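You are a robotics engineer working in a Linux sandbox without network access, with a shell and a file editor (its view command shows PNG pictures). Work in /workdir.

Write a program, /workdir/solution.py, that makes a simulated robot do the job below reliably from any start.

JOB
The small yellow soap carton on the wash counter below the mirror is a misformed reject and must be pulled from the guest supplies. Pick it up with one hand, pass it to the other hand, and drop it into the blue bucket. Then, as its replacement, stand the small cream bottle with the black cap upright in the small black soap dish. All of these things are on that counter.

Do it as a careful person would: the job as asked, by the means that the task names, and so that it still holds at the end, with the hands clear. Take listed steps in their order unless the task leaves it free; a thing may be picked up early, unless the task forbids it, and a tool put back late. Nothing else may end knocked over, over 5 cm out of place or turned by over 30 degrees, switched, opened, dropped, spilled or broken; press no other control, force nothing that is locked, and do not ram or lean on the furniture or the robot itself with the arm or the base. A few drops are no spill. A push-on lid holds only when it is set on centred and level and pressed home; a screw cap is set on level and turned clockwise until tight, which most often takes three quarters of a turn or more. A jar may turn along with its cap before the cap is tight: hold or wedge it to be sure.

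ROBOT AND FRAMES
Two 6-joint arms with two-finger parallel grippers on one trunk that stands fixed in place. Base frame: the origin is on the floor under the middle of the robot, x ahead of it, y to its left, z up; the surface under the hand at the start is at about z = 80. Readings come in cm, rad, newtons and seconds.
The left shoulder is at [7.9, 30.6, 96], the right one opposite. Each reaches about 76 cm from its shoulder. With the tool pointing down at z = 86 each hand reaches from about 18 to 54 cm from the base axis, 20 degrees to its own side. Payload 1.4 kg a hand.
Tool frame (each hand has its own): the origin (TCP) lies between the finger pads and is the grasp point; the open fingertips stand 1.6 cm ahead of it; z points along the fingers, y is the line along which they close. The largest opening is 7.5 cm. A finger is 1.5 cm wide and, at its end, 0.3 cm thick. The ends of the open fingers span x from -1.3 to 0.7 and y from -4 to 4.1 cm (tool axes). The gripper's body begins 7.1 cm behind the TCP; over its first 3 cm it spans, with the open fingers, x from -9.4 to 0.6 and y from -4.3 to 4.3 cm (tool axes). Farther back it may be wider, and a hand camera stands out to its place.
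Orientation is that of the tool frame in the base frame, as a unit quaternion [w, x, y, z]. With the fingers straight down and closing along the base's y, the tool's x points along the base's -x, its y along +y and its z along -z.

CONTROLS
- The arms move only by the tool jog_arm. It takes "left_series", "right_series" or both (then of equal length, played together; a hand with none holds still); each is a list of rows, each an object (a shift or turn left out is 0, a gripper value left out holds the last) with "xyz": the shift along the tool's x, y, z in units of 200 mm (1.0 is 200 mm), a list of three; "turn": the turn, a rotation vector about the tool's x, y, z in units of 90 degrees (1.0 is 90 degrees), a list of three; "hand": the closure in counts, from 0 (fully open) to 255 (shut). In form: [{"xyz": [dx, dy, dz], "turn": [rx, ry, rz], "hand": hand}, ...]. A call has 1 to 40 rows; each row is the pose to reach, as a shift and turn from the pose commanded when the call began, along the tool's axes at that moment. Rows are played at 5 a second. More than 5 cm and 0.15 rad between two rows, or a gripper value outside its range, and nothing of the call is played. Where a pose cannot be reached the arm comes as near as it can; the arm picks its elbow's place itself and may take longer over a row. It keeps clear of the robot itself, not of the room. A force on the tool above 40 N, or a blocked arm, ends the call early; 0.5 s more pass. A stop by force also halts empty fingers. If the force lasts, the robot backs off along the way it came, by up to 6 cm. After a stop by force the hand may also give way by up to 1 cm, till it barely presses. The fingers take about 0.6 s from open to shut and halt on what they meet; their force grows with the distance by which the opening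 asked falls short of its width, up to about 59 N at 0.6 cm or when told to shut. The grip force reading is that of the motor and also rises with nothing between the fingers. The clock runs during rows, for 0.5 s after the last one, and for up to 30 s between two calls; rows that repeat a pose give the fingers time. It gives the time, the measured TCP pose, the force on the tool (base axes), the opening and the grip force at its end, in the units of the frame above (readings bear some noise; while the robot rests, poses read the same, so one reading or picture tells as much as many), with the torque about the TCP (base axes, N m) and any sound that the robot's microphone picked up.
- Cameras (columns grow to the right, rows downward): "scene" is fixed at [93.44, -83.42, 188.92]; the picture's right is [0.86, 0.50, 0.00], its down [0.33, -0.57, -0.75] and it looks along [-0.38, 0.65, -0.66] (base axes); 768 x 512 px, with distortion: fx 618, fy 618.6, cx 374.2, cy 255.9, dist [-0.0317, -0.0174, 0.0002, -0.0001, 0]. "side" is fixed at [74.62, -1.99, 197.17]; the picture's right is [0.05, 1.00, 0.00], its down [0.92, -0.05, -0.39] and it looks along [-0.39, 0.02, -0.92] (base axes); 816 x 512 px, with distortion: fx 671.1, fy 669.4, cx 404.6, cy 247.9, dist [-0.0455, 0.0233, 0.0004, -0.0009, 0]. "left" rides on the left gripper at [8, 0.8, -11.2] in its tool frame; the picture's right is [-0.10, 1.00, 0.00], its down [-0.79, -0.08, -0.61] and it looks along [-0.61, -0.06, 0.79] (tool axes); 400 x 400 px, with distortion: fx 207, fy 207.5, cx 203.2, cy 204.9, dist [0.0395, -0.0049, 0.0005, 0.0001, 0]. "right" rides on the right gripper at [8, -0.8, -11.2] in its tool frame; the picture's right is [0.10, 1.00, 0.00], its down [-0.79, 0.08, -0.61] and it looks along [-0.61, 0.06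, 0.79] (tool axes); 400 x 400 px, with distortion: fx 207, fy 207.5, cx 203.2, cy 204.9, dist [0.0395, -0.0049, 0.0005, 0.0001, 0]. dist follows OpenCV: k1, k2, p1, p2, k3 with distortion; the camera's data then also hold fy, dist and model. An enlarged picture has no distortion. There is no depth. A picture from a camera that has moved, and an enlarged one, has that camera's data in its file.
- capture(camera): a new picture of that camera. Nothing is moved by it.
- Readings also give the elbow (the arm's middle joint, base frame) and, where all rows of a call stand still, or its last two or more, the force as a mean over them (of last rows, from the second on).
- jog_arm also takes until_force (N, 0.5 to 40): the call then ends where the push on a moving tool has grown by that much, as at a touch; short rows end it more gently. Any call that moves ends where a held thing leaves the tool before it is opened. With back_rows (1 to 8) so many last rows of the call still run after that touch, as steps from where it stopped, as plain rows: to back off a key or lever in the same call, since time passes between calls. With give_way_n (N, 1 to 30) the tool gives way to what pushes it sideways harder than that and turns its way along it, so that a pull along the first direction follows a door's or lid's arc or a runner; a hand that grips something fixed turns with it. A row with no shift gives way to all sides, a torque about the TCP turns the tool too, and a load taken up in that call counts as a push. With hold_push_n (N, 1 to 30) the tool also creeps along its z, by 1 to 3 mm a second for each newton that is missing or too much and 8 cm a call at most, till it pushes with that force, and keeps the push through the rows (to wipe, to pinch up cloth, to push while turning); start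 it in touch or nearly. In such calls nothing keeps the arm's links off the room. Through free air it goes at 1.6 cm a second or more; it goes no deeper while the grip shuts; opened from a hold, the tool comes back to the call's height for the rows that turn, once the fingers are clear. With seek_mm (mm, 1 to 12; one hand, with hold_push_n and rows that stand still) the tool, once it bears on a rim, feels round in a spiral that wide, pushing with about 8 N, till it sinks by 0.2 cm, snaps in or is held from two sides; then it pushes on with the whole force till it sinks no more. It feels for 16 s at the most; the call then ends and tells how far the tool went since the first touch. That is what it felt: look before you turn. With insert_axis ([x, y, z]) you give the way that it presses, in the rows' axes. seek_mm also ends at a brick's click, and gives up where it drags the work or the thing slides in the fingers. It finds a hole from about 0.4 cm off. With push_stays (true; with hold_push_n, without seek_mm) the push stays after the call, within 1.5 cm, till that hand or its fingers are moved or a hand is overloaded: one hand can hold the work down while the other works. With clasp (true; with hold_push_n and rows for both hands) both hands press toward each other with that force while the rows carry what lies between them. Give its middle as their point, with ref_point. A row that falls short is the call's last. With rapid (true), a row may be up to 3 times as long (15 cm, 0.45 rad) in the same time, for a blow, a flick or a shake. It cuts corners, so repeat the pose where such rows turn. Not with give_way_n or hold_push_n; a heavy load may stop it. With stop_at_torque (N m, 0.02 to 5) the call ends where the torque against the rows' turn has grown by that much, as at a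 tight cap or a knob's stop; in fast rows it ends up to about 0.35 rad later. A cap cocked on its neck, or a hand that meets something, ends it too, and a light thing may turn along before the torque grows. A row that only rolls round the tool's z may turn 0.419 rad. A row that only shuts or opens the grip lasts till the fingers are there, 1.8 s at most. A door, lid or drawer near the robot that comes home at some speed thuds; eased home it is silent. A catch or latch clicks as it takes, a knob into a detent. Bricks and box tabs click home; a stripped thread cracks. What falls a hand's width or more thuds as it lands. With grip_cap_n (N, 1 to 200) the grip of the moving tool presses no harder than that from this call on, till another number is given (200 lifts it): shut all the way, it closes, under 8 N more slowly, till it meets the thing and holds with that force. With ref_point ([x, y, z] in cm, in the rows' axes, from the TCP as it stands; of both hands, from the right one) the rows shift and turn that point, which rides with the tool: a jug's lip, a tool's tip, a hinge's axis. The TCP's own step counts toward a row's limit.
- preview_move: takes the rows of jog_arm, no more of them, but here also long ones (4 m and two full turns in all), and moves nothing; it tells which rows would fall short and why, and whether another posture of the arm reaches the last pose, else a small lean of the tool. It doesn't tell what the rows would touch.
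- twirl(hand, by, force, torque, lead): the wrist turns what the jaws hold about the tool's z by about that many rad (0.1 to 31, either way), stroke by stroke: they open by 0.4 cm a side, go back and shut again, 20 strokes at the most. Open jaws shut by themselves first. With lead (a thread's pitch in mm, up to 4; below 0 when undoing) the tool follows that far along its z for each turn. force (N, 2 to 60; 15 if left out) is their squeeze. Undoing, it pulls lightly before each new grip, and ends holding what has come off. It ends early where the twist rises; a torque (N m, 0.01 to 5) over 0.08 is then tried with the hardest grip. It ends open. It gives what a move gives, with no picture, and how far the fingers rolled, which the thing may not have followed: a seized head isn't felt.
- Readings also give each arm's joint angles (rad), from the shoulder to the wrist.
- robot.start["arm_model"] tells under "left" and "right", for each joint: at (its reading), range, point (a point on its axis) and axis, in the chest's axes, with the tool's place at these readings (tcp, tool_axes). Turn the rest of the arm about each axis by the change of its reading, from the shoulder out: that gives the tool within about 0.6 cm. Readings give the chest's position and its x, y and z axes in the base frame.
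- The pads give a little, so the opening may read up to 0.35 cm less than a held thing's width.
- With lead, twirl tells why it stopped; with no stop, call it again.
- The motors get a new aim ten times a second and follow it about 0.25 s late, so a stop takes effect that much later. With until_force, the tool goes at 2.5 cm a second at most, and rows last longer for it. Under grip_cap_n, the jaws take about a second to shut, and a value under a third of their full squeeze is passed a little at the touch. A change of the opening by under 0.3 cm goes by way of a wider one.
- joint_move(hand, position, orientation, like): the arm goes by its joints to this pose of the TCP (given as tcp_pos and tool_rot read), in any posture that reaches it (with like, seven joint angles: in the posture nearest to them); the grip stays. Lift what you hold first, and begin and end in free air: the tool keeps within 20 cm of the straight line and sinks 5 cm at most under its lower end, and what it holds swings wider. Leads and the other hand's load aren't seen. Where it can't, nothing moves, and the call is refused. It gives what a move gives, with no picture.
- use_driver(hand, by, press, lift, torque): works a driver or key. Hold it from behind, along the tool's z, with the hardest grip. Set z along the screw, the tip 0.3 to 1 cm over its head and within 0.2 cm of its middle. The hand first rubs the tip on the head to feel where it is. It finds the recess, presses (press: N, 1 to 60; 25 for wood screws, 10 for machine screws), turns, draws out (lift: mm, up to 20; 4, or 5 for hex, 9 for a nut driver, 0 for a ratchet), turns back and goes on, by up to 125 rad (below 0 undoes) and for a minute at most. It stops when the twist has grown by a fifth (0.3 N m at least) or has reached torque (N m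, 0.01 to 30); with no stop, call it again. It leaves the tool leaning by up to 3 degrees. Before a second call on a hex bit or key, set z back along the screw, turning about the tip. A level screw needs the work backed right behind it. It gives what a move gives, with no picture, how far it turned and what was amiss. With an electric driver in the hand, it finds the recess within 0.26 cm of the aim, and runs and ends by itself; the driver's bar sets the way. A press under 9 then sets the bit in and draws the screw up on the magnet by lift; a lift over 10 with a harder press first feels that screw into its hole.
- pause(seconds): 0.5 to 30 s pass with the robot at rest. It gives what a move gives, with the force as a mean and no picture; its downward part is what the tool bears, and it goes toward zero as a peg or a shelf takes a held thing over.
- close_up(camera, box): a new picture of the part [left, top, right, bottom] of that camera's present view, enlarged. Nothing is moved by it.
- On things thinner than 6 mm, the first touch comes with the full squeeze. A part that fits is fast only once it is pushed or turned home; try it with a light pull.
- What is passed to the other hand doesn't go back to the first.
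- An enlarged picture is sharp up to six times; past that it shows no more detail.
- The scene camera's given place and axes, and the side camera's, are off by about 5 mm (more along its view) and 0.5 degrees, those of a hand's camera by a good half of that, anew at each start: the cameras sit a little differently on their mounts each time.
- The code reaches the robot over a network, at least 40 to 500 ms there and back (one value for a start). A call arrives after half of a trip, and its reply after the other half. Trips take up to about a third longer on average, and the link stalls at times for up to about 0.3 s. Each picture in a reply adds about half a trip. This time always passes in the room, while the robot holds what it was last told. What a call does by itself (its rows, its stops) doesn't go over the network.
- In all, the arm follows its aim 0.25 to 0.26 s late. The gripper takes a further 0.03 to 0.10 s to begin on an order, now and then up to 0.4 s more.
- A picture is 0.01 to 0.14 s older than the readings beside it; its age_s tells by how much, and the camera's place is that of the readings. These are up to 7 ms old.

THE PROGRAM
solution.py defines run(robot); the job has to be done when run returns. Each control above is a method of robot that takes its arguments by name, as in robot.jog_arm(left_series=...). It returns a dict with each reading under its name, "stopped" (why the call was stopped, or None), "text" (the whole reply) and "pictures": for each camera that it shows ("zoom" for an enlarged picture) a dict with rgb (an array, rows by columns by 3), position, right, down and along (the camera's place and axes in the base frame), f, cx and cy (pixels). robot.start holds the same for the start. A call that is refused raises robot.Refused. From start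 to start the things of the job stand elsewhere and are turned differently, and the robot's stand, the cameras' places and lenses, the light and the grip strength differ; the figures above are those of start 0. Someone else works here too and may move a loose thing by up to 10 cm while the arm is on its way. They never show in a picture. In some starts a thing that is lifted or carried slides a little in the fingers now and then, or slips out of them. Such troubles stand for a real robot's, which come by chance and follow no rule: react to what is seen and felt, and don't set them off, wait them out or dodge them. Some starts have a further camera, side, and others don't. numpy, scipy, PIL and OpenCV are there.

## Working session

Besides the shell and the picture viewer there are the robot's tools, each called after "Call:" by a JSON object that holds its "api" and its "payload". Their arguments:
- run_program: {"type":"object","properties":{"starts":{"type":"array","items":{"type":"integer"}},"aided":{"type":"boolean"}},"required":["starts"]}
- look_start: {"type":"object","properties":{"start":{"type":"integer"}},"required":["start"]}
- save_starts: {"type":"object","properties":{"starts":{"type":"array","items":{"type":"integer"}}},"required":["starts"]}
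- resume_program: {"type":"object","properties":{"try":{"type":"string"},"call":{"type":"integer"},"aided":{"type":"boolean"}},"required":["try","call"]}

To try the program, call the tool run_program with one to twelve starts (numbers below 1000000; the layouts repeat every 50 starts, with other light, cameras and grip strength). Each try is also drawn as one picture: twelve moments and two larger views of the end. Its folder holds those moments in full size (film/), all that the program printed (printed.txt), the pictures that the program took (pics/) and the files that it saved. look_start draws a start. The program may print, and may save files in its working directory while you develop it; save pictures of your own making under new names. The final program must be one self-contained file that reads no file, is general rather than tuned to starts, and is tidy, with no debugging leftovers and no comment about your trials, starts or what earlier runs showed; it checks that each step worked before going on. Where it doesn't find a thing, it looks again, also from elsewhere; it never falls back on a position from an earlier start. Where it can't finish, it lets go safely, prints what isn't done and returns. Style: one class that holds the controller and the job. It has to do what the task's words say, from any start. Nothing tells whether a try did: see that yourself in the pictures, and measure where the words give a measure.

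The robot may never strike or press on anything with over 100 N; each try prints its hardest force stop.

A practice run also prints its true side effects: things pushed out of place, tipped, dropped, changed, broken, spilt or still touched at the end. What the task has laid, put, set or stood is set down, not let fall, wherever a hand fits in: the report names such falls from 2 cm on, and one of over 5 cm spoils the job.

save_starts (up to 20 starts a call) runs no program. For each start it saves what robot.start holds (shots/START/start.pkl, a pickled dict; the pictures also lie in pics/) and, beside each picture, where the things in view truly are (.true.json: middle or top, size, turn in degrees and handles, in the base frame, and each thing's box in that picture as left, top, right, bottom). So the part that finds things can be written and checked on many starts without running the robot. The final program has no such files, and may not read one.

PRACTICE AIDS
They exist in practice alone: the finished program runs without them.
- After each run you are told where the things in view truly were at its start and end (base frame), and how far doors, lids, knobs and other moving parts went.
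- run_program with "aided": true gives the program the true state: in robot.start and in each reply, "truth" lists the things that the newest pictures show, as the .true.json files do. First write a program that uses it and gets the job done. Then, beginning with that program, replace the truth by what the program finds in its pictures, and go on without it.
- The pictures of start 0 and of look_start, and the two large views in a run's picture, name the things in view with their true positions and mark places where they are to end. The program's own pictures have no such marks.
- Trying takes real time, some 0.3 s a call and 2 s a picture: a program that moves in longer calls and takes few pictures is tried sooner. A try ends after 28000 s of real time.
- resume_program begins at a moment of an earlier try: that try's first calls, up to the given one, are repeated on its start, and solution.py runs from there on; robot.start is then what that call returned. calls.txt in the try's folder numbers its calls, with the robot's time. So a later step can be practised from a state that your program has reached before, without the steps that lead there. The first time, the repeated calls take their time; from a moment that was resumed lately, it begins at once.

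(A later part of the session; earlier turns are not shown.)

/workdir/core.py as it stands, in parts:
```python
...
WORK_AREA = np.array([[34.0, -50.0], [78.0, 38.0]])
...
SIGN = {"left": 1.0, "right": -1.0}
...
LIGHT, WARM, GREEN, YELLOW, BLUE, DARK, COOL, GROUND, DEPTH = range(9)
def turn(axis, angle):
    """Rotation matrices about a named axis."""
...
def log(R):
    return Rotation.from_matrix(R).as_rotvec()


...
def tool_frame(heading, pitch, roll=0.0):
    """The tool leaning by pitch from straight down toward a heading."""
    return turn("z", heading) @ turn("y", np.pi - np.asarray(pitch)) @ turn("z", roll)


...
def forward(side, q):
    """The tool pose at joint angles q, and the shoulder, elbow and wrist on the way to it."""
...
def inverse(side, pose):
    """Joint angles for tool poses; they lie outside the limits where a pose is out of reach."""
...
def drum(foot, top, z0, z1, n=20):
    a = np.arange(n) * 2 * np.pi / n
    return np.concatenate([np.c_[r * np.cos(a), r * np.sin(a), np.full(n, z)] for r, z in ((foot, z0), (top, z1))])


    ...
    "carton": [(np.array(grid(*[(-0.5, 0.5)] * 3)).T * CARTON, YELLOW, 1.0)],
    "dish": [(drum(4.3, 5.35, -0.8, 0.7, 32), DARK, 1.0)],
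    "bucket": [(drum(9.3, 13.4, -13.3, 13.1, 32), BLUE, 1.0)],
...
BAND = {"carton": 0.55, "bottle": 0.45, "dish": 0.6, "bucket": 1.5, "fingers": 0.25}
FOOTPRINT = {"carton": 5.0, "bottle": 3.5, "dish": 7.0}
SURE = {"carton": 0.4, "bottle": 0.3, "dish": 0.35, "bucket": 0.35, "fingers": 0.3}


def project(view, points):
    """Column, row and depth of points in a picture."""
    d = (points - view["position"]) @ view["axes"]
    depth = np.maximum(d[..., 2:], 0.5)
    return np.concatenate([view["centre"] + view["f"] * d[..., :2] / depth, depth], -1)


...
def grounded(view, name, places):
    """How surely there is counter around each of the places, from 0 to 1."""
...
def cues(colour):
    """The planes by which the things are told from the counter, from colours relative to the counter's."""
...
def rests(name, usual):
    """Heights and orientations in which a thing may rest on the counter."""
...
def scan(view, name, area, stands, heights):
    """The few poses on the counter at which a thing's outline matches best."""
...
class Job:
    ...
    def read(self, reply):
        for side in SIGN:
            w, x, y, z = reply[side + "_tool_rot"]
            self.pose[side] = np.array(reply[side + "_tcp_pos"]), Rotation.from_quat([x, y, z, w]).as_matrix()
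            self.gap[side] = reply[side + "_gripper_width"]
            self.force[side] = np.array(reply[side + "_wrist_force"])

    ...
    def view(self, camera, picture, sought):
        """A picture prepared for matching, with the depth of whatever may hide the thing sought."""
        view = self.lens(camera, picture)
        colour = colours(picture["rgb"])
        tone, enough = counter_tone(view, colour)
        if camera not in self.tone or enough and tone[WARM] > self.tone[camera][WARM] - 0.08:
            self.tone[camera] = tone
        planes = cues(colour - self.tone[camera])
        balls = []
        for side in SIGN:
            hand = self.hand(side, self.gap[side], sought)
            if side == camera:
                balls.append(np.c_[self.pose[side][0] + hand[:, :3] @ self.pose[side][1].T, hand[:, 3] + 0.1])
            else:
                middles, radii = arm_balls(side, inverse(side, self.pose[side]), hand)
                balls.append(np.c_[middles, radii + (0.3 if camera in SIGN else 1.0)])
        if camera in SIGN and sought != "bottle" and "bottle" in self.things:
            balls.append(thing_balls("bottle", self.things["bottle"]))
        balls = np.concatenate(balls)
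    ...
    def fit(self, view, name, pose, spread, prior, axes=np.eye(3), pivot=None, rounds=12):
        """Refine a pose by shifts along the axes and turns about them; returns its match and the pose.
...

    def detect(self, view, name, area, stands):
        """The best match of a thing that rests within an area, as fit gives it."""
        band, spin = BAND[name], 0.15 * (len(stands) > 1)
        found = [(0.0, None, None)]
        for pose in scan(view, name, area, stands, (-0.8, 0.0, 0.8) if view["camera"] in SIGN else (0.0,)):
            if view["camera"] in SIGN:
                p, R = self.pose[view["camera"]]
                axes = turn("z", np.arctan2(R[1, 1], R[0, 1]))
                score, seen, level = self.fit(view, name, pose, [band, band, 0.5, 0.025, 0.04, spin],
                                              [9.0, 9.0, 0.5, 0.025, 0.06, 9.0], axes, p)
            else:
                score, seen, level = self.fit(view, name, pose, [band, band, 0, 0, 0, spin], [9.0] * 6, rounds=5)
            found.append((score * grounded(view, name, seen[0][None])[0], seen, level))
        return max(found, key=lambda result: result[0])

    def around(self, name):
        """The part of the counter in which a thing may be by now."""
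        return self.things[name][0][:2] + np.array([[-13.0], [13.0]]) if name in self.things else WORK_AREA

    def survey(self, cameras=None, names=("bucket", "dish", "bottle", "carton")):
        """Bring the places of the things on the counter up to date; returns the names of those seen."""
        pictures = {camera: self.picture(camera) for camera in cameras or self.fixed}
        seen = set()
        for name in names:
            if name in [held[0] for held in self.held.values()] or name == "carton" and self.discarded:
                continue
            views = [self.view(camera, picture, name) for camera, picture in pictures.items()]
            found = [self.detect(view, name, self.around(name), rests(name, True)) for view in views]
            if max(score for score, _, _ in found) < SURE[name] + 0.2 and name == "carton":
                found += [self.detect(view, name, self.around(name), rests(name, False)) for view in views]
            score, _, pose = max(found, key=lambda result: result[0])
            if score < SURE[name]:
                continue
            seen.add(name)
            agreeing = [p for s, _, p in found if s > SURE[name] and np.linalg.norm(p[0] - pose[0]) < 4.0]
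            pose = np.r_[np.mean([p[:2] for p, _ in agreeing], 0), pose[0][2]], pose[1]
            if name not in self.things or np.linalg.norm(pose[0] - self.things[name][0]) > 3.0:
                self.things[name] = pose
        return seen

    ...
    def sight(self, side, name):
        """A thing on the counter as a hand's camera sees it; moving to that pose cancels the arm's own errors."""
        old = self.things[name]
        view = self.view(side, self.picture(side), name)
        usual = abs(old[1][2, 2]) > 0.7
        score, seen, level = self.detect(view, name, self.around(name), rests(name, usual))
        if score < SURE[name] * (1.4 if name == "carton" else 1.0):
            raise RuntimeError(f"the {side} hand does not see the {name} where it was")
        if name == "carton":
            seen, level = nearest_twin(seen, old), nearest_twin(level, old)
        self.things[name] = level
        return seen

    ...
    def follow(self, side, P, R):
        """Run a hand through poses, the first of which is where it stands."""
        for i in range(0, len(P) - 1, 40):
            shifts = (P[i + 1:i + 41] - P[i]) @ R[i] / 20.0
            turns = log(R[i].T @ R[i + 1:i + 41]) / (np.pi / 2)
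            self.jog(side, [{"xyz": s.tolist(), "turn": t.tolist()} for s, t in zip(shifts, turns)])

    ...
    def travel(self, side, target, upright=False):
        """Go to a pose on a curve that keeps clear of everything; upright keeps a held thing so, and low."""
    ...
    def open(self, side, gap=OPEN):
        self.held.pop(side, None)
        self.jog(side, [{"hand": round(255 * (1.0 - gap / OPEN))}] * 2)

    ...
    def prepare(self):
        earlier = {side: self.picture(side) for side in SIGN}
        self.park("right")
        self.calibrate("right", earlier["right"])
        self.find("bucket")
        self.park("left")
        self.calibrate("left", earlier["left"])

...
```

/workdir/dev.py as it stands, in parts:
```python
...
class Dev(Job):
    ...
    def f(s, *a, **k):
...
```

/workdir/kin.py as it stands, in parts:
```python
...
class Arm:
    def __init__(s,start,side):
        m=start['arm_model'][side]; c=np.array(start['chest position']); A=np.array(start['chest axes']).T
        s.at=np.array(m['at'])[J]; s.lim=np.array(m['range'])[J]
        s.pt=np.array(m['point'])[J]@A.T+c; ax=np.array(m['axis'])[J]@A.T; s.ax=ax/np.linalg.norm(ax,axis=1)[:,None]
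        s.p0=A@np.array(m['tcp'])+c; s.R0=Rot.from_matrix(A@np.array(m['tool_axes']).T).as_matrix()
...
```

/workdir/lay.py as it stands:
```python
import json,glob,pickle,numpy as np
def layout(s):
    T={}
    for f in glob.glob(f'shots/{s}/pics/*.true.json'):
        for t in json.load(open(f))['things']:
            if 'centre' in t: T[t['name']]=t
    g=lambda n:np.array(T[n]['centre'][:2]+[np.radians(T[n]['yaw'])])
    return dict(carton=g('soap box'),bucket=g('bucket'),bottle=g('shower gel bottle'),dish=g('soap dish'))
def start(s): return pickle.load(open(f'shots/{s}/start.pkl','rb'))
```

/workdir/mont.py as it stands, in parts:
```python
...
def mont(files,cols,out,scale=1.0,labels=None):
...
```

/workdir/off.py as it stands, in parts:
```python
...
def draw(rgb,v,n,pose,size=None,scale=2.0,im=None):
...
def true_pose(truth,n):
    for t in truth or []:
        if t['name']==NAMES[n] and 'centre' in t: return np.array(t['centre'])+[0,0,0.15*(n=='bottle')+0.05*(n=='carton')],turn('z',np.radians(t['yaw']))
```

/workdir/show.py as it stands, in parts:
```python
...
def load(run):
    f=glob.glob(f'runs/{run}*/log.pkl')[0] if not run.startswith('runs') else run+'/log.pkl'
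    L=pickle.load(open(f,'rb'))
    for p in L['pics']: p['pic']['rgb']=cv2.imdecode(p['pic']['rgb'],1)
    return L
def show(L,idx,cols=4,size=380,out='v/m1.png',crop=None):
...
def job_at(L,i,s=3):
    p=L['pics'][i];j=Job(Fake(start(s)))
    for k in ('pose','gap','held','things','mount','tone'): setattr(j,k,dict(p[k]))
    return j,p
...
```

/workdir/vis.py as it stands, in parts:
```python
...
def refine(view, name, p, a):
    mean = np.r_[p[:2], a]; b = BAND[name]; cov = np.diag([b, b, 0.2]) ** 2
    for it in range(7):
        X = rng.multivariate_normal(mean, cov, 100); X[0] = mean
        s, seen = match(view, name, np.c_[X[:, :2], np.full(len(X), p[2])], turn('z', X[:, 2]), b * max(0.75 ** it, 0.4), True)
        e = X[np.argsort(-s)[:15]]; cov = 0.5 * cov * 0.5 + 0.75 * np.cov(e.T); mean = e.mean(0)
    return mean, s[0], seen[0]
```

View /workdir/v/m1.png

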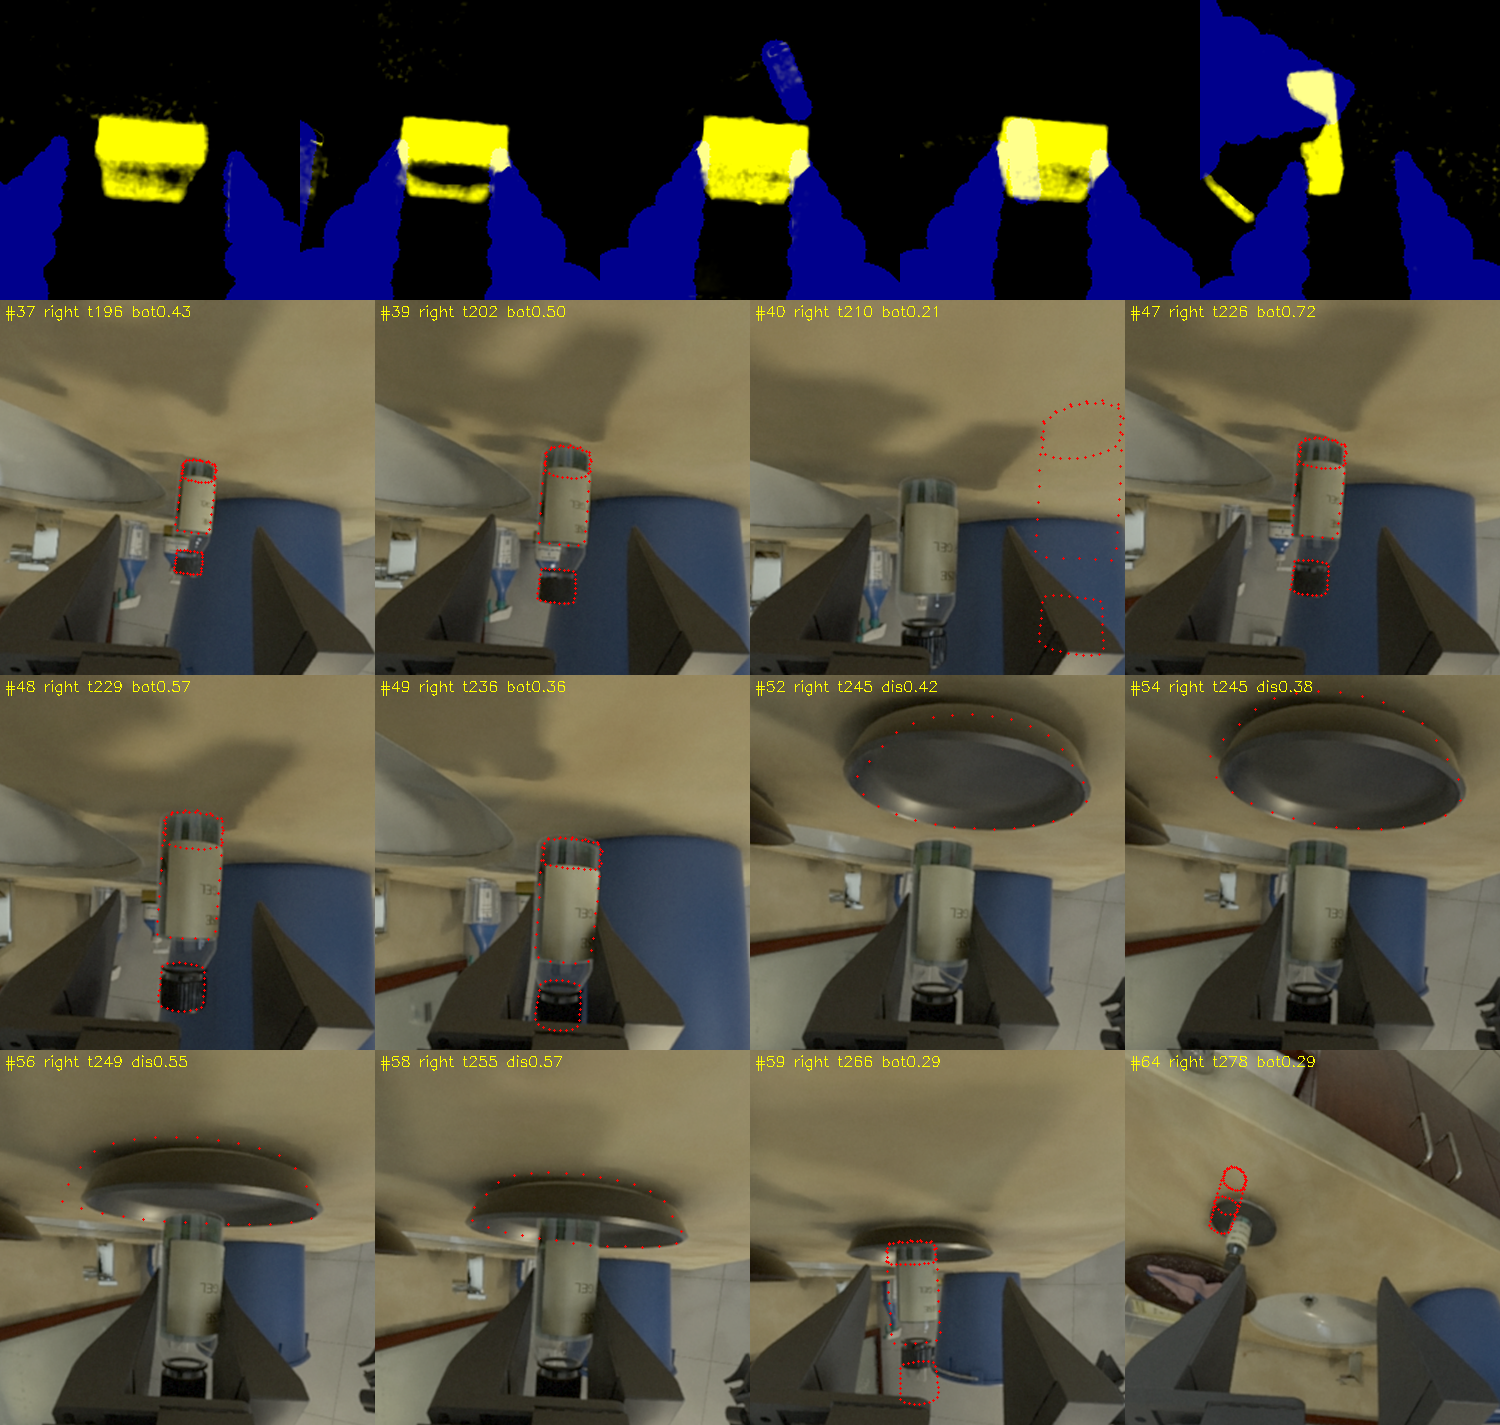

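```bash
cd /workdir
cat > exp3.py <<'E'

def run(robot):
    j = Dev(robot); j.prepare(); out = []
    for side, p, h, pitch in (('right', [50, -28, 98], 0.3, 0.7), ('right', [64, -22, 100], 0.3, 0.95), ('left', [40, 46, 110], 0.2, 0.9)):
        j.travel(side, (np.array(p, float), tool_frame(h, pitch)))
        q0 = inverse(side, j.pose[side]); cmd = q0.copy()
        print(side, q0, j.last[side + '_joint angles'])
        rec = []
        for amp in (0.03, 0.06, 0.03, 0.0, -0.03, -0.06, -0.03, 0.0, 0.03, 0.06, 0.05, 0.04, 0.03, 0.02, 0.01, 0.0):
            new = q0 + amp * np.array([1, -1, 1.5, 1, 1, 1])
            (P, R), _ = forward(side, np.linspace(cmd, new, 4)); j.follow(side, P, R); cmd = new
            rec.append(np.r_[cmd - q0, np.array(j.last[side + '_joint angles'])[[0, 1, 3, 4, 5, 6]], inverse(side, j.pose[side])])
        out.append(np.array(rec))
    pickle.dump(out, open('fr.pkl', 'wb'))
E
cat core.py dev.py exp3.py > solution.py
```

```text
(no output)
```

Call:
{"api": "run_program", "payload": {"starts": [3,9], "aided": true}}

```text
start 3: the program ran to its end; ended at 88 s after 64 calls; force stops 0; side effects: none; picture: runs/007_start3/film.png
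truly, at the start (base frame, cm): soap box middle [54.3, -8.9, 80.8], turned 91.0 degrees; bucket middle [60.6, 20.2, 93.2], turned 84.0 degrees; shower gel bottle middle [64.1, -0.6, 84.5], turned -107.0 degrees; soap dish top [57.2, -34.2, 80.5], turned -59.0 degrees; soap dish middle [57.2, -34.2, 80.8], turned -59.0 degrees; towel ring middle [36.0, -45.0, 67.0], turned to 0.0 degrees (shut 0.0, open 100.0); bottle cap middle [64.1, -0.6, 88.6], turned -107.0 degrees
truly, at the end (base frame, cm): soap box middle [54.3, -8.9, 80.8], turned 91.0 degrees; bucket middle [60.6, 20.2, 93.2], turned 84.0 degrees; shower gel bottle middle [64.1, -0.6, 84.5], turned -107.0 degrees; soap dish top [57.2, -34.2, 80.5], turned -59.0 degrees; soap dish middle [57.2, -34.2, 80.8], turned -59.0 degrees; bottle cap middle [64.1, -0.6, 88.6], turned -107.0 degrees; cleaning cloth middle [83.6, -39.5, 81.8], its own corners [[82.1, -31.4, 80.7], [83.5, -43.7, 81.4], [83.6, -38.8, 83.1], [83.0, -34.6, 80.9]], 35% lying open; round tray middle [84.2, -39.5, 81.5], turned -90.0 degrees; bucket handle middle [73.8, 18.9, 103.8], turned to 93.0 degrees (shut 93.0, open -93.0)
truly, parts that move: towel ring turns from 0 (shut) to 100 (open) degrees: 0 at the start, 0 to 0 on the way, 0 at the end; bucket handle turns from 93 (shut) to -93 (open) degrees: 93 at the start, 93 to 93 on the way, 93 at the end
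right [-0.    0.2   1.72  0.55 -0.19 -0.24] [-0.003, 0.195, 0.0, 1.717, 0.552, 1.375, -0.239]
right [ 0.1   0.59  1.23  0.37 -0.16 -0.12] [0.101, 0.585, 0.0, 1.237, 0.37, 1.41, -0.119]
left [ 0.53 -0.17  1.71  0.71  0.26  0.21] [-0.529, -0.168, 0.0, 1.712, 0.712, 1.314, -0.206]

start 9: the program ran to its end; ended at 84 s after 64 calls; force stops 0; side effects: none; picture: runs/007_start9/film.png
truly, at the start (base frame, cm): soap box middle [50.1, -19.2, 80.8], turned 92.0 degrees; bucket middle [64.0, 20.1, 93.2], turned 177.0 degrees; shower gel bottle middle [71.7, -5.7, 84.5], turned -108.0 degrees; soap dish top [57.4, -31.8, 80.5], turned -121.0 degrees; soap dish middle [57.4, -31.8, 80.8], turned -121.0 degrees; towel ring middle [41.0, -45.0, 67.0], turned to 0.0 degrees (shut 0.0, open 100.0); bucket handle middle [64.7, 33.4, 103.8], turned to 93.0 degrees (shut 93.0, open -93.0); bottle cap middle [71.7, -5.7, 88.6], turned -108.0 degrees
truly, at the end (base frame, cm): soap box middle [50.1, -19.2, 80.8], turned 92.0 degrees; bucket middle [64.0, 20.1, 93.2], turned 177.0 degrees; shower gel bottle middle [71.7, -5.7, 84.5], turned -108.0 degrees; soap dish top [57.4, -31.8, 80.5], turned -121.0 degrees; bottle cap middle [71.7, -5.7, 88.6], turned -108.0 degrees; soap dish middle [57.4, -31.8, 80.8], turned -121.0 degrees; bucket handle middle [64.7, 33.4, 103.8], turned to 93.0 degrees (shut 93.0, open -93.0); cleaning cloth middle [88.6, -39.5, 81.8], its own corners [[87.1, -31.4, 80.7], [88.5, -43.7, 81.4], [88.6, -38.8, 83.1], [88.0, -34.6, 80.9]], 35% lying open; round tray middle [89.2, -39.5, 81.5], turned -90.0 degrees
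truly, parts that move: towel ring turns from 0 (shut) to 100 (open) degrees: 0 at the start, 0 to 0 on the way, 0 at the end; bucket handle turns from 93 (shut) to -93 (open) degrees: 93 at the start, 93 to 93 on the way, 93 at the end
right [-0.    0.2   1.72  0.55 -0.2  -0.24] [-0.003, 0.197, 0.0, 1.716, 0.546, 1.375, -0.236]
right [ 0.1   0.58  1.25  0.37 -0.16 -0.12] [0.098, 0.583, 0.0, 1.248, 0.367, 1.407, -0.119]
left [ 0.53 -0.17  1.71  0.72  0.25  0.21] [-0.529, -0.166, 0.0, 1.712, 0.723, 1.321, -0.208]
```

```bash
cd /workdir && python - <<'E'
import pickle,numpy as np
np.set_printoptions(precision=0,suppress=True,linewidth=200)
for s in (3,9):
    out=pickle.load(open(f'runs/007_start{s}/fr.pkl','rb'))
    for k,r in enumerate(out):
        sg=np.array([-1,1,1,1,-1,-1]) if k==2 else 1
        m=r[:,6:12]*sg; e=(r[:,:6]-(m-m[1]+r[1,:6]))*1000
        if k==0 and s==3: print(np.c_[r[:,0]*1000,e])
        print(s,k,'up',e[[1,8,9]].mean(0),'down',e[[4,5]].mean(0),'half band',(e[[1,8,9]].mean(0)-e[[4,5]].mean(0))/2,'last',e[-1])
E
```

```text
[[ 30.  -0.  -3.   5.  -2.   1.   3.]
 [ 60.   0.   0.   0.   0.   0.   0.]
 [ 30. -12.  16. -11. -15. -16. -12.]
 [  0. -11.  13.  -3. -20. -11. -14.]
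 [-30. -11.  19. -10. -15. -13. -15.]
 [-60. -11.  17.  -8. -17. -10. -13.]
 [-30.  -4.  -7.   4.  -3.  -1.  -1.]
 [  0.  -4.  -4.   7.  -6.  -3.  -2.]
 [ 30.  -3.  -3.   5.   1.   1.  -4.]
 [ 60.  -1.  -1.   1.   1.   0.  -3.]
 [ 50. -10.   9. -14. -10. -12. -13.]
 [ 40.  -9.  17.  -8. -17.  -6.  -9.]
 [ 30. -10.  16.  -7. -15.  -9. -11.]
 [ 20. -13.  18. -12. -11. -16. -12.]
 [ 10.  -9.  16.  -9. -16. -12. -13.]
 [  0. -12.  15.  -7. -17. -13. -14.]]
3 0 up [-1. -1.  2.  1.  0. -2.] down [-11.  18.  -9. -16. -11. -14.] half band [  5. -10.   5.   8.   6.   6.] last [-12.  15.  -7. -17. -13. -14.]
3 1 up [ 1.  2. -5.  2.  1. -1.] down [ -5.  28. -20. -10.  -5. -14.] half band [  3. -13.   7.   6.   3.   7.] last [ -7.  27. -15. -11.  -7. -18.]
3 2 up [ 1. -1. -4.  7.  2. -1.] down [ -4.  11. -19. -13.  -7. -11.] half band [ 2. -6.  7. 10.  5.  5.] last [ -7.   9. -20.  -7. -11. -11.]
9 0 up [ 1.  4. -4.  7. -1.  0.] down [ -5.  19. -13.  -7. -14. -11.] half band [ 3. -7.  5.  7.  7.  5.] last [ -6.  15.  -6. -10. -15. -13.]
9 1 up [ 1.  0. -1.  1. -1. -3.] down [ -3.  24. -11. -19.  -6. -17.] half band [  2. -12.   5.  10.   3.   7.] last [ -4.  25.  -8. -20.  -9. -15.]
9 2 up [-3.  2. -6.  5. -2. -1.] down [-11.  13. -15. -15. -10. -15.] half band [ 4. -5.  5. 10.  4.  7.] last [-10.  16. -21.  -8. -13.  -9.]
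```

```bash
cd /workdir && python - <<'E'
from lay import start
for j in start(0)['arm_model']['right']['joints'] if 'joints' in start(0)['arm_model']['right'] else [start(0)['arm_model']['right']]: print(j.get('range') if 'range' in j else {k:(v if k=='range' else type(v)) for k,v in j.items()})
s=open('core.py').read()
def rep(a,b,n=1):
    global s
    assert s.count(a)>=1,a
    s=s.replace(a,b)
rep('''"dish": [(drum(4.3, 5.35, -0.8, 0.7, 32), DARK, 1.0)],''','''"dish": [(drum(4.5, 5.35, -0.8, 0.7, 32), DARK, 0.55), (drum(5.35, 5.35, 0.55, 0.75, 32), None, 0.45)],''')
rep('''        planes = cues(colour - self.tone[camera])
''','''        planes = cues(colour - self.tone[camera])
        if camera in SIGN:
            planes[YELLOW] = cv2.morphologyEx(cv2.blur(planes[YELLOW], (2, 2)), cv2.MORPH_CLOSE, np.ones((15, 5)))
'''.replace('cv2.blur(planes[YELLOW], (2, 2))','planes[YELLOW]'))
i=s.index('    def detect(');k=s.index('    def around(')
s=s[:i]+'''    def refine(self, view, name, pose):
        """Fit a thing that rests on the counter near a pose."""
        band, spin = BAND[name], 0.15 * (name == "carton" or pose[1][2, 2] < 0.7)
        if view["camera"] in SIGN:
            p, R = self.pose[view["camera"]]
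            score, seen, level = self.fit(view, name, pose, [band, band, 0.4, 0.025, 0.04, spin], [3.0, 3.0, 0.5, 0.025, 0.06, 1.0],
                                          turn("z", np.arctan2(R[1, 1], R[0, 1])), p)
        else:
            score, seen, level = self.fit(view, name, pose, [1.5 * band, 1.5 * band, 0, 0, 0, spin], [9.0] * 6, rounds=6)
        return score * grounded(view, name, seen[0][None])[0], seen, level

    def detect(self, view, name, usual=True):
        """The best match of a thing on the counter, as fit gives it; its last known place is tried first."""
        best, area = (0.0, None, None), WORK_AREA
        if name in self.things:
            best = self.refine(view, name, self.things[name])
            area = self.things[name][0][:2] + np.array([[-13.0], [13.0]])
        if best[0] < PLAIN[name]:
            heights = (-0.8, 0.0, 0.8) if view["camera"] in SIGN else (0.0,)
            for pose in scan(view, name, area, rests(name, usual), heights):
                found = self.refine(view, name, pose)
                if found[0] > best[0] + 0.03:
                    best = found
        return best

'''+s[s.index('    def survey('):]
rep('self.detect(view, name, self.around(name), rests(name, True))','self.detect(view, name)')
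rep('self.detect(view, name, self.around(name), rests(name, False))','self.detect(view, name, False)')
rep('self.detect(view, name, self.around(name), rests(name, usual))','self.detect(view, name, usual)')
rep('''

def project(''','''
PLAIN = {"carton": 0.75, "bottle": 0.5, "dish": 0.6, "bucket": 0.7}


def project(''')
s=s.replace('"fingers": 0.3}\n\nPLAIN','"fingers": 0.3}\nPLAIN')
open('core.py','w').write(s)
E
cat > t_loc.py <<'E'
from show import *
run,name=sys.argv[1:3];idx=[int(a) for a in sys.argv[3].split(',')]
L=load(run);ims=[];lab=[]
for i in idx:
    j,p=job_at(L,i);v=j.view(p['cam'],p['pic'],name);T=true_pose(p['truth'],name)
    rs=[j.refine(v,name,(T[0]+j.rng.normal(size=3)*[.5,.5,.3],T[1])) for k in range(4)]
    j.things.pop(name,None)
    fs=[j.refine(v,name,c) for c in scan(v,name,T[0][:2]+np.array([[-13.],[13]]),rests(name,True),(-.8,0,.8))]
    print(i,np.array([r[0] for r in rs]),'err',np.mean([r[2][0]-T[0] for r in rs],0),'sd',np.std([r[1][0] for r in rs],0),'scan',[(round(f[0],2),round(np.linalg.norm(f[2][0]-T[0]),1)) for f in fs])
    r=max(rs,key=lambda r:r[0]);ims.append(draw(p['pic']['rgb'],v,name,r[1],None,1.25)[:375,62:437]);lab.append(f'{i} {r[0]:.2f}')
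mont(ims,4,sys.argv[4] if len(sys.argv)>4 else 'v/m1.png',1,lab)
E
sed -i '1a np.set_printoptions(legacy="1.25")' t_loc.py
python t_loc.py 006 dish 52,56,58,59 v/m2.png; python t_loc.py 006 bottle 37,40,48,59; python -c "
import cv2,numpy as np;cv2.imwrite('v/m1.png',np.vstack([cv2.imread('v/m2.png'),cv2.imread('v/m1.png')]))"
```

```text
[[-2.58309, 3.01942], [-1.53589, 2.05949], [0.0, 0.0], [0.03491, 3.05433], [-1.53589, 1.53589], [0.03491, 3.10669], [-2.05949, 2.05949]]
52 [0.48 0.44 0.48 0.44] err [-0.17  0.06 -0.06] sd [0. 0. 0.] scan [(0.49, 0.2), (0.62, 0.3), (0.29, 14.8)]
56 [0.66 0.66 0.66 0.66] err [-0.1  -0.02 -0.02] sd [0. 0. 0.] scan [(0.65, 0.2), (0.45, 14.7), (0.35, 3.8)]
58 [0.67 0.67 0.67 0.67] err [-0.22 -0.06 -0.09] sd [0. 0. 0.] scan [(0.68, 0.2), (0.49, 2.7), (0.36, 3.8)]
59 [0.72 0.72 0.72 0.72] err [-0.2  -0.24 -0.11] sd [0.   0.01 0.  ] scan [(0.72, 0.3), (0.72, 0.2), (0.18, 11.6)]
37 [0.42 0.42 0.42 0.42] err [0.1  0.99 0.26] sd [0.   0.01 0.  ] scan [(0.4, 0.9), (0.42, 1.0), (0.18, 10.4)]
40 [0.16 0.17 0.17 0.17] err [ 0.44 -1.13  0.58] sd [0.23 0.46 0.16] scan [(0.19, 6.7), (0.21, 6.3), (0.18, 14.1)]
48 [0.57 0.57 0.56 0.57] err [-0.28  0.79  0.41] sd [0.   0.02 0.01] scan [(0.57, 0.9), (0.15, 6.1), (0.24, 6.4)]
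59 [0.09 0.09 0.09 0.09] err [-0.25  0.06 -0.04] sd [0.   0.01 0.  ] scan [(0.22, 1.5), (0.25, 11.3), (0.2, 11.4)]
```

View /workdir/v/m1.png

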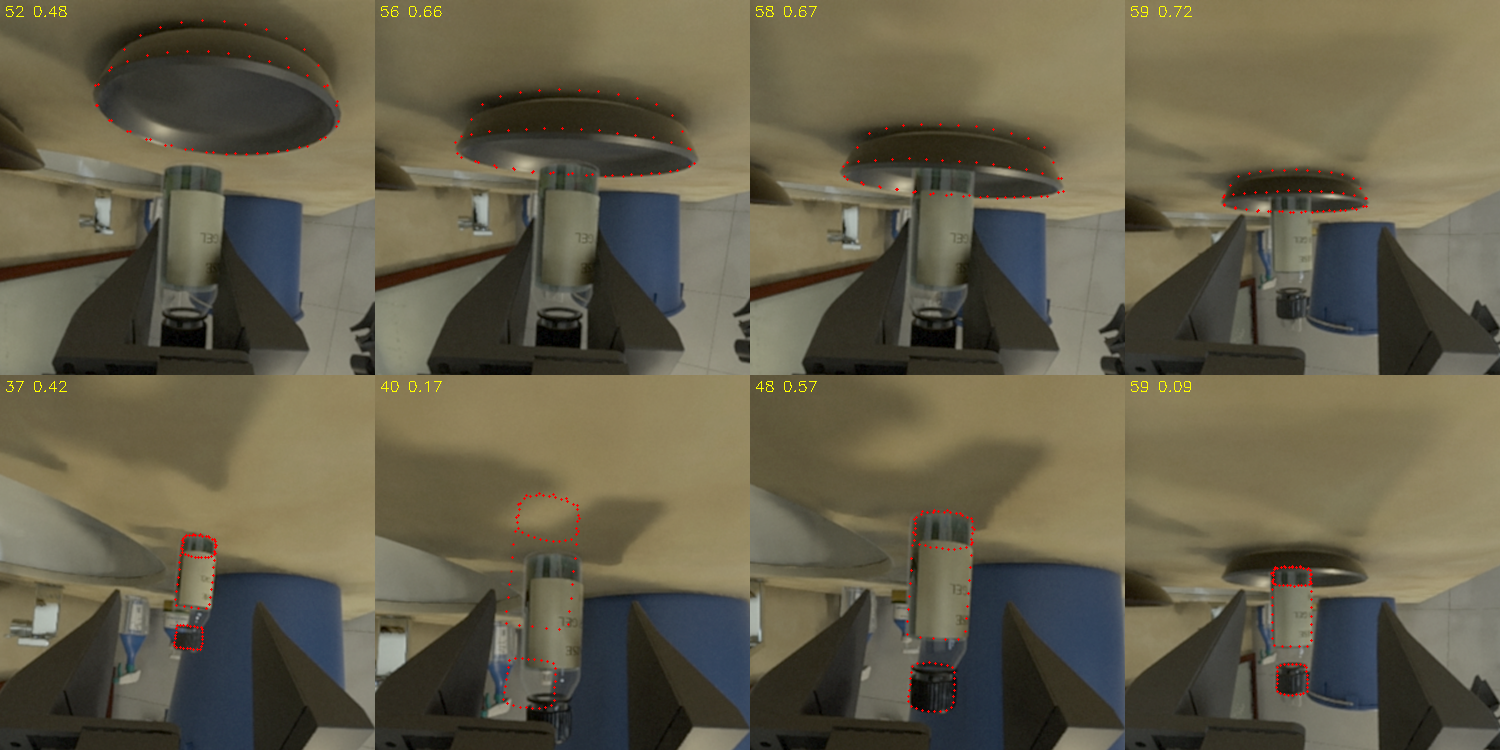

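```bash
cd /workdir && cat > m1.py <<'E'
from show import *
L=load('006')
for i,p in enumerate(L['pics']):
    if p['cam'] in SIGN and i>9:
        P,R=p['pose'][p['cam']];d=np.array(p['pic']['position'])-(P+R@[8,0.8*SIGN[p['cam']],-11.2])
        if np.linalg.norm(d)>0.12: print(i,p['cam'],d,p['pic'].get('age_s'))
print(L['pics'][40]['pic'].keys())
E
python m1.py; sed -n 118,135p runs/006_start3/calls.txt | cut -c1-250
```

```text
10 right [-0.24  0.09 -0.07] 0.045
11 right [-0.24  0.09 -0.07] 0.033
12 right [-0.19  0.05 -0.09] 0.053
13 right [-0.21  0.11 -0.12] 0.023
14 right [-0.18  0.07 -0.07] 0.022
15 right [-0.2   0.05 -0.05] 0.051
19 right [-0.17  0.07 -0.07] 0.047
20 left [ 0.1  -0.02  0.07] 0.042
21 left [-0.01  0.05 -0.21] 0.026
22 right [-0.19  0.07 -0.07] 0.03
23 left [ 0.12 -0.02  0.11] 0.023
24 left [ 0.07 -0.03  0.09] 0.039
25 left [0.09 0.01 0.11] 0.04
26 left [ 0.08 -0.02  0.1 ] 0.04
37 right [-0.14  0.08 -0.06] 0.034
38 right [-0.14  0.09 -0.06] 0.034
39 right [-0.19  0.04 -0.06] 0.043
40 right [-0.17  0.12  0.26] 0.033
45 right [-0.16  0.09 -0.07] 0.049
46 right [-0.16  0.1  -0.07] 0.025
47 right [-0.15  0.09 -0.06] 0.032
48 right [-0.17  0.05 -0.07] 0.049
49 right [-0.21  0.02 -0.05] 0.023
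52 right [-0.18  0.09 -0.07] 0.036
53 right [-0.18  0.09 -0.06] 0.03
54 right [-0.18  0.08 -0.06] 0.029
55 right [-0.13  0.05 -0.01] 0.026
56 right [-0.13  0.05 -0.  ] 0.045
57 right [-0.15  0.09 -0.08] 0.032
58 right [-0.15  0.09 -0.08] 0.027
59 right [-0.17  0.05 -0.03] 0.049
64 right [-0.18  0.06 -0.07] 0.042
67 right [-0.13  0.1  -0.17] 0.049
70 right [-0.15  0.05 -0.06] 0.048
dict_keys(['position', 'right', 'down', 'along', 'f', 'cx', 'cy', 'age_s', 'rgb', 'index'])
118 209.5 s jog_arm
119 209.6 s close_up
120 212.0 s jog_arm
121 213.0 s jog_arm
122 215.0 s jog_arm
123 215.2 s close_up
124 215.4 s close_up
125 220.6 s jog_arm
126 221.6 s jog_arm
127 221.8 s close_up
128 222.0 s close_up
129 222.7 s close_up
130 223.7 s close_up
131 226.4 s jog_arm
132 226.6 s close_up
133 229.4 s jog_arm
134 229.5 s close_up
135 234.5 s jog_arm
```

```bash
cd /workdir && cat > m1.py <<'E'
from show import *
L=load('006');ims=[]
for i in (39,40,48):
    j,p=job_at(L,i);v=j.view(p['cam'],p['pic'],'bottle');T=true_pose(p['truth'],'bottle');print(i,T[0],j.pose['right'][0],j.pose['right'][1][:,2],inverse('right',j.pose['right']))
    rs=[j.fit(v,'bottle',(T[0]+j.rng.normal(size=3)*1.0,T[1]),[.6,.6,.6,.03,.03,0],[3,3,3,.05,.05,1],pivot=j.pose['right'][0]) for k in range(12)]
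    r=max(rs,key=lambda r:r[0]);print(r[0],r[2][0]-T[0],np.degrees(log(r[1][1])))
    ims.append(draw(p['pic']['rgb'],v,'bottle',T,None,1.2))
mont(ims,3,'v/m1.png')
E
python m1.py
```

```text
39 [64.1  -0.6  84.65] [62.53 -2.92 86.38] [ 0.31  0.72 -0.62] [ 0.32  1.1   0.8   0.54 -0.63 -0.56]
0.5121048848654985 [-0.17  0.74  0.42] [  -2.85    2.11 -106.97]
40 [64.1  -0.6  84.65] [64.12  0.03 85.81] [ 0.32  0.73 -0.61] [ 0.36  1.33  0.37  0.7  -0.61 -0.51]
0.42709100369837466 [0.79 1.3  2.77] [  -0.27    0.58 -107.  ]
48 [64.1  -0.6  84.65] [63.79  0.16 85.43] [ 0.26  0.8  -0.55] [ 0.34  1.3   0.48  0.6  -0.73 -0.55]
0.5662342708843268 [-0.28  0.82  0.43] [  -3.82    1.75 -106.96]
```

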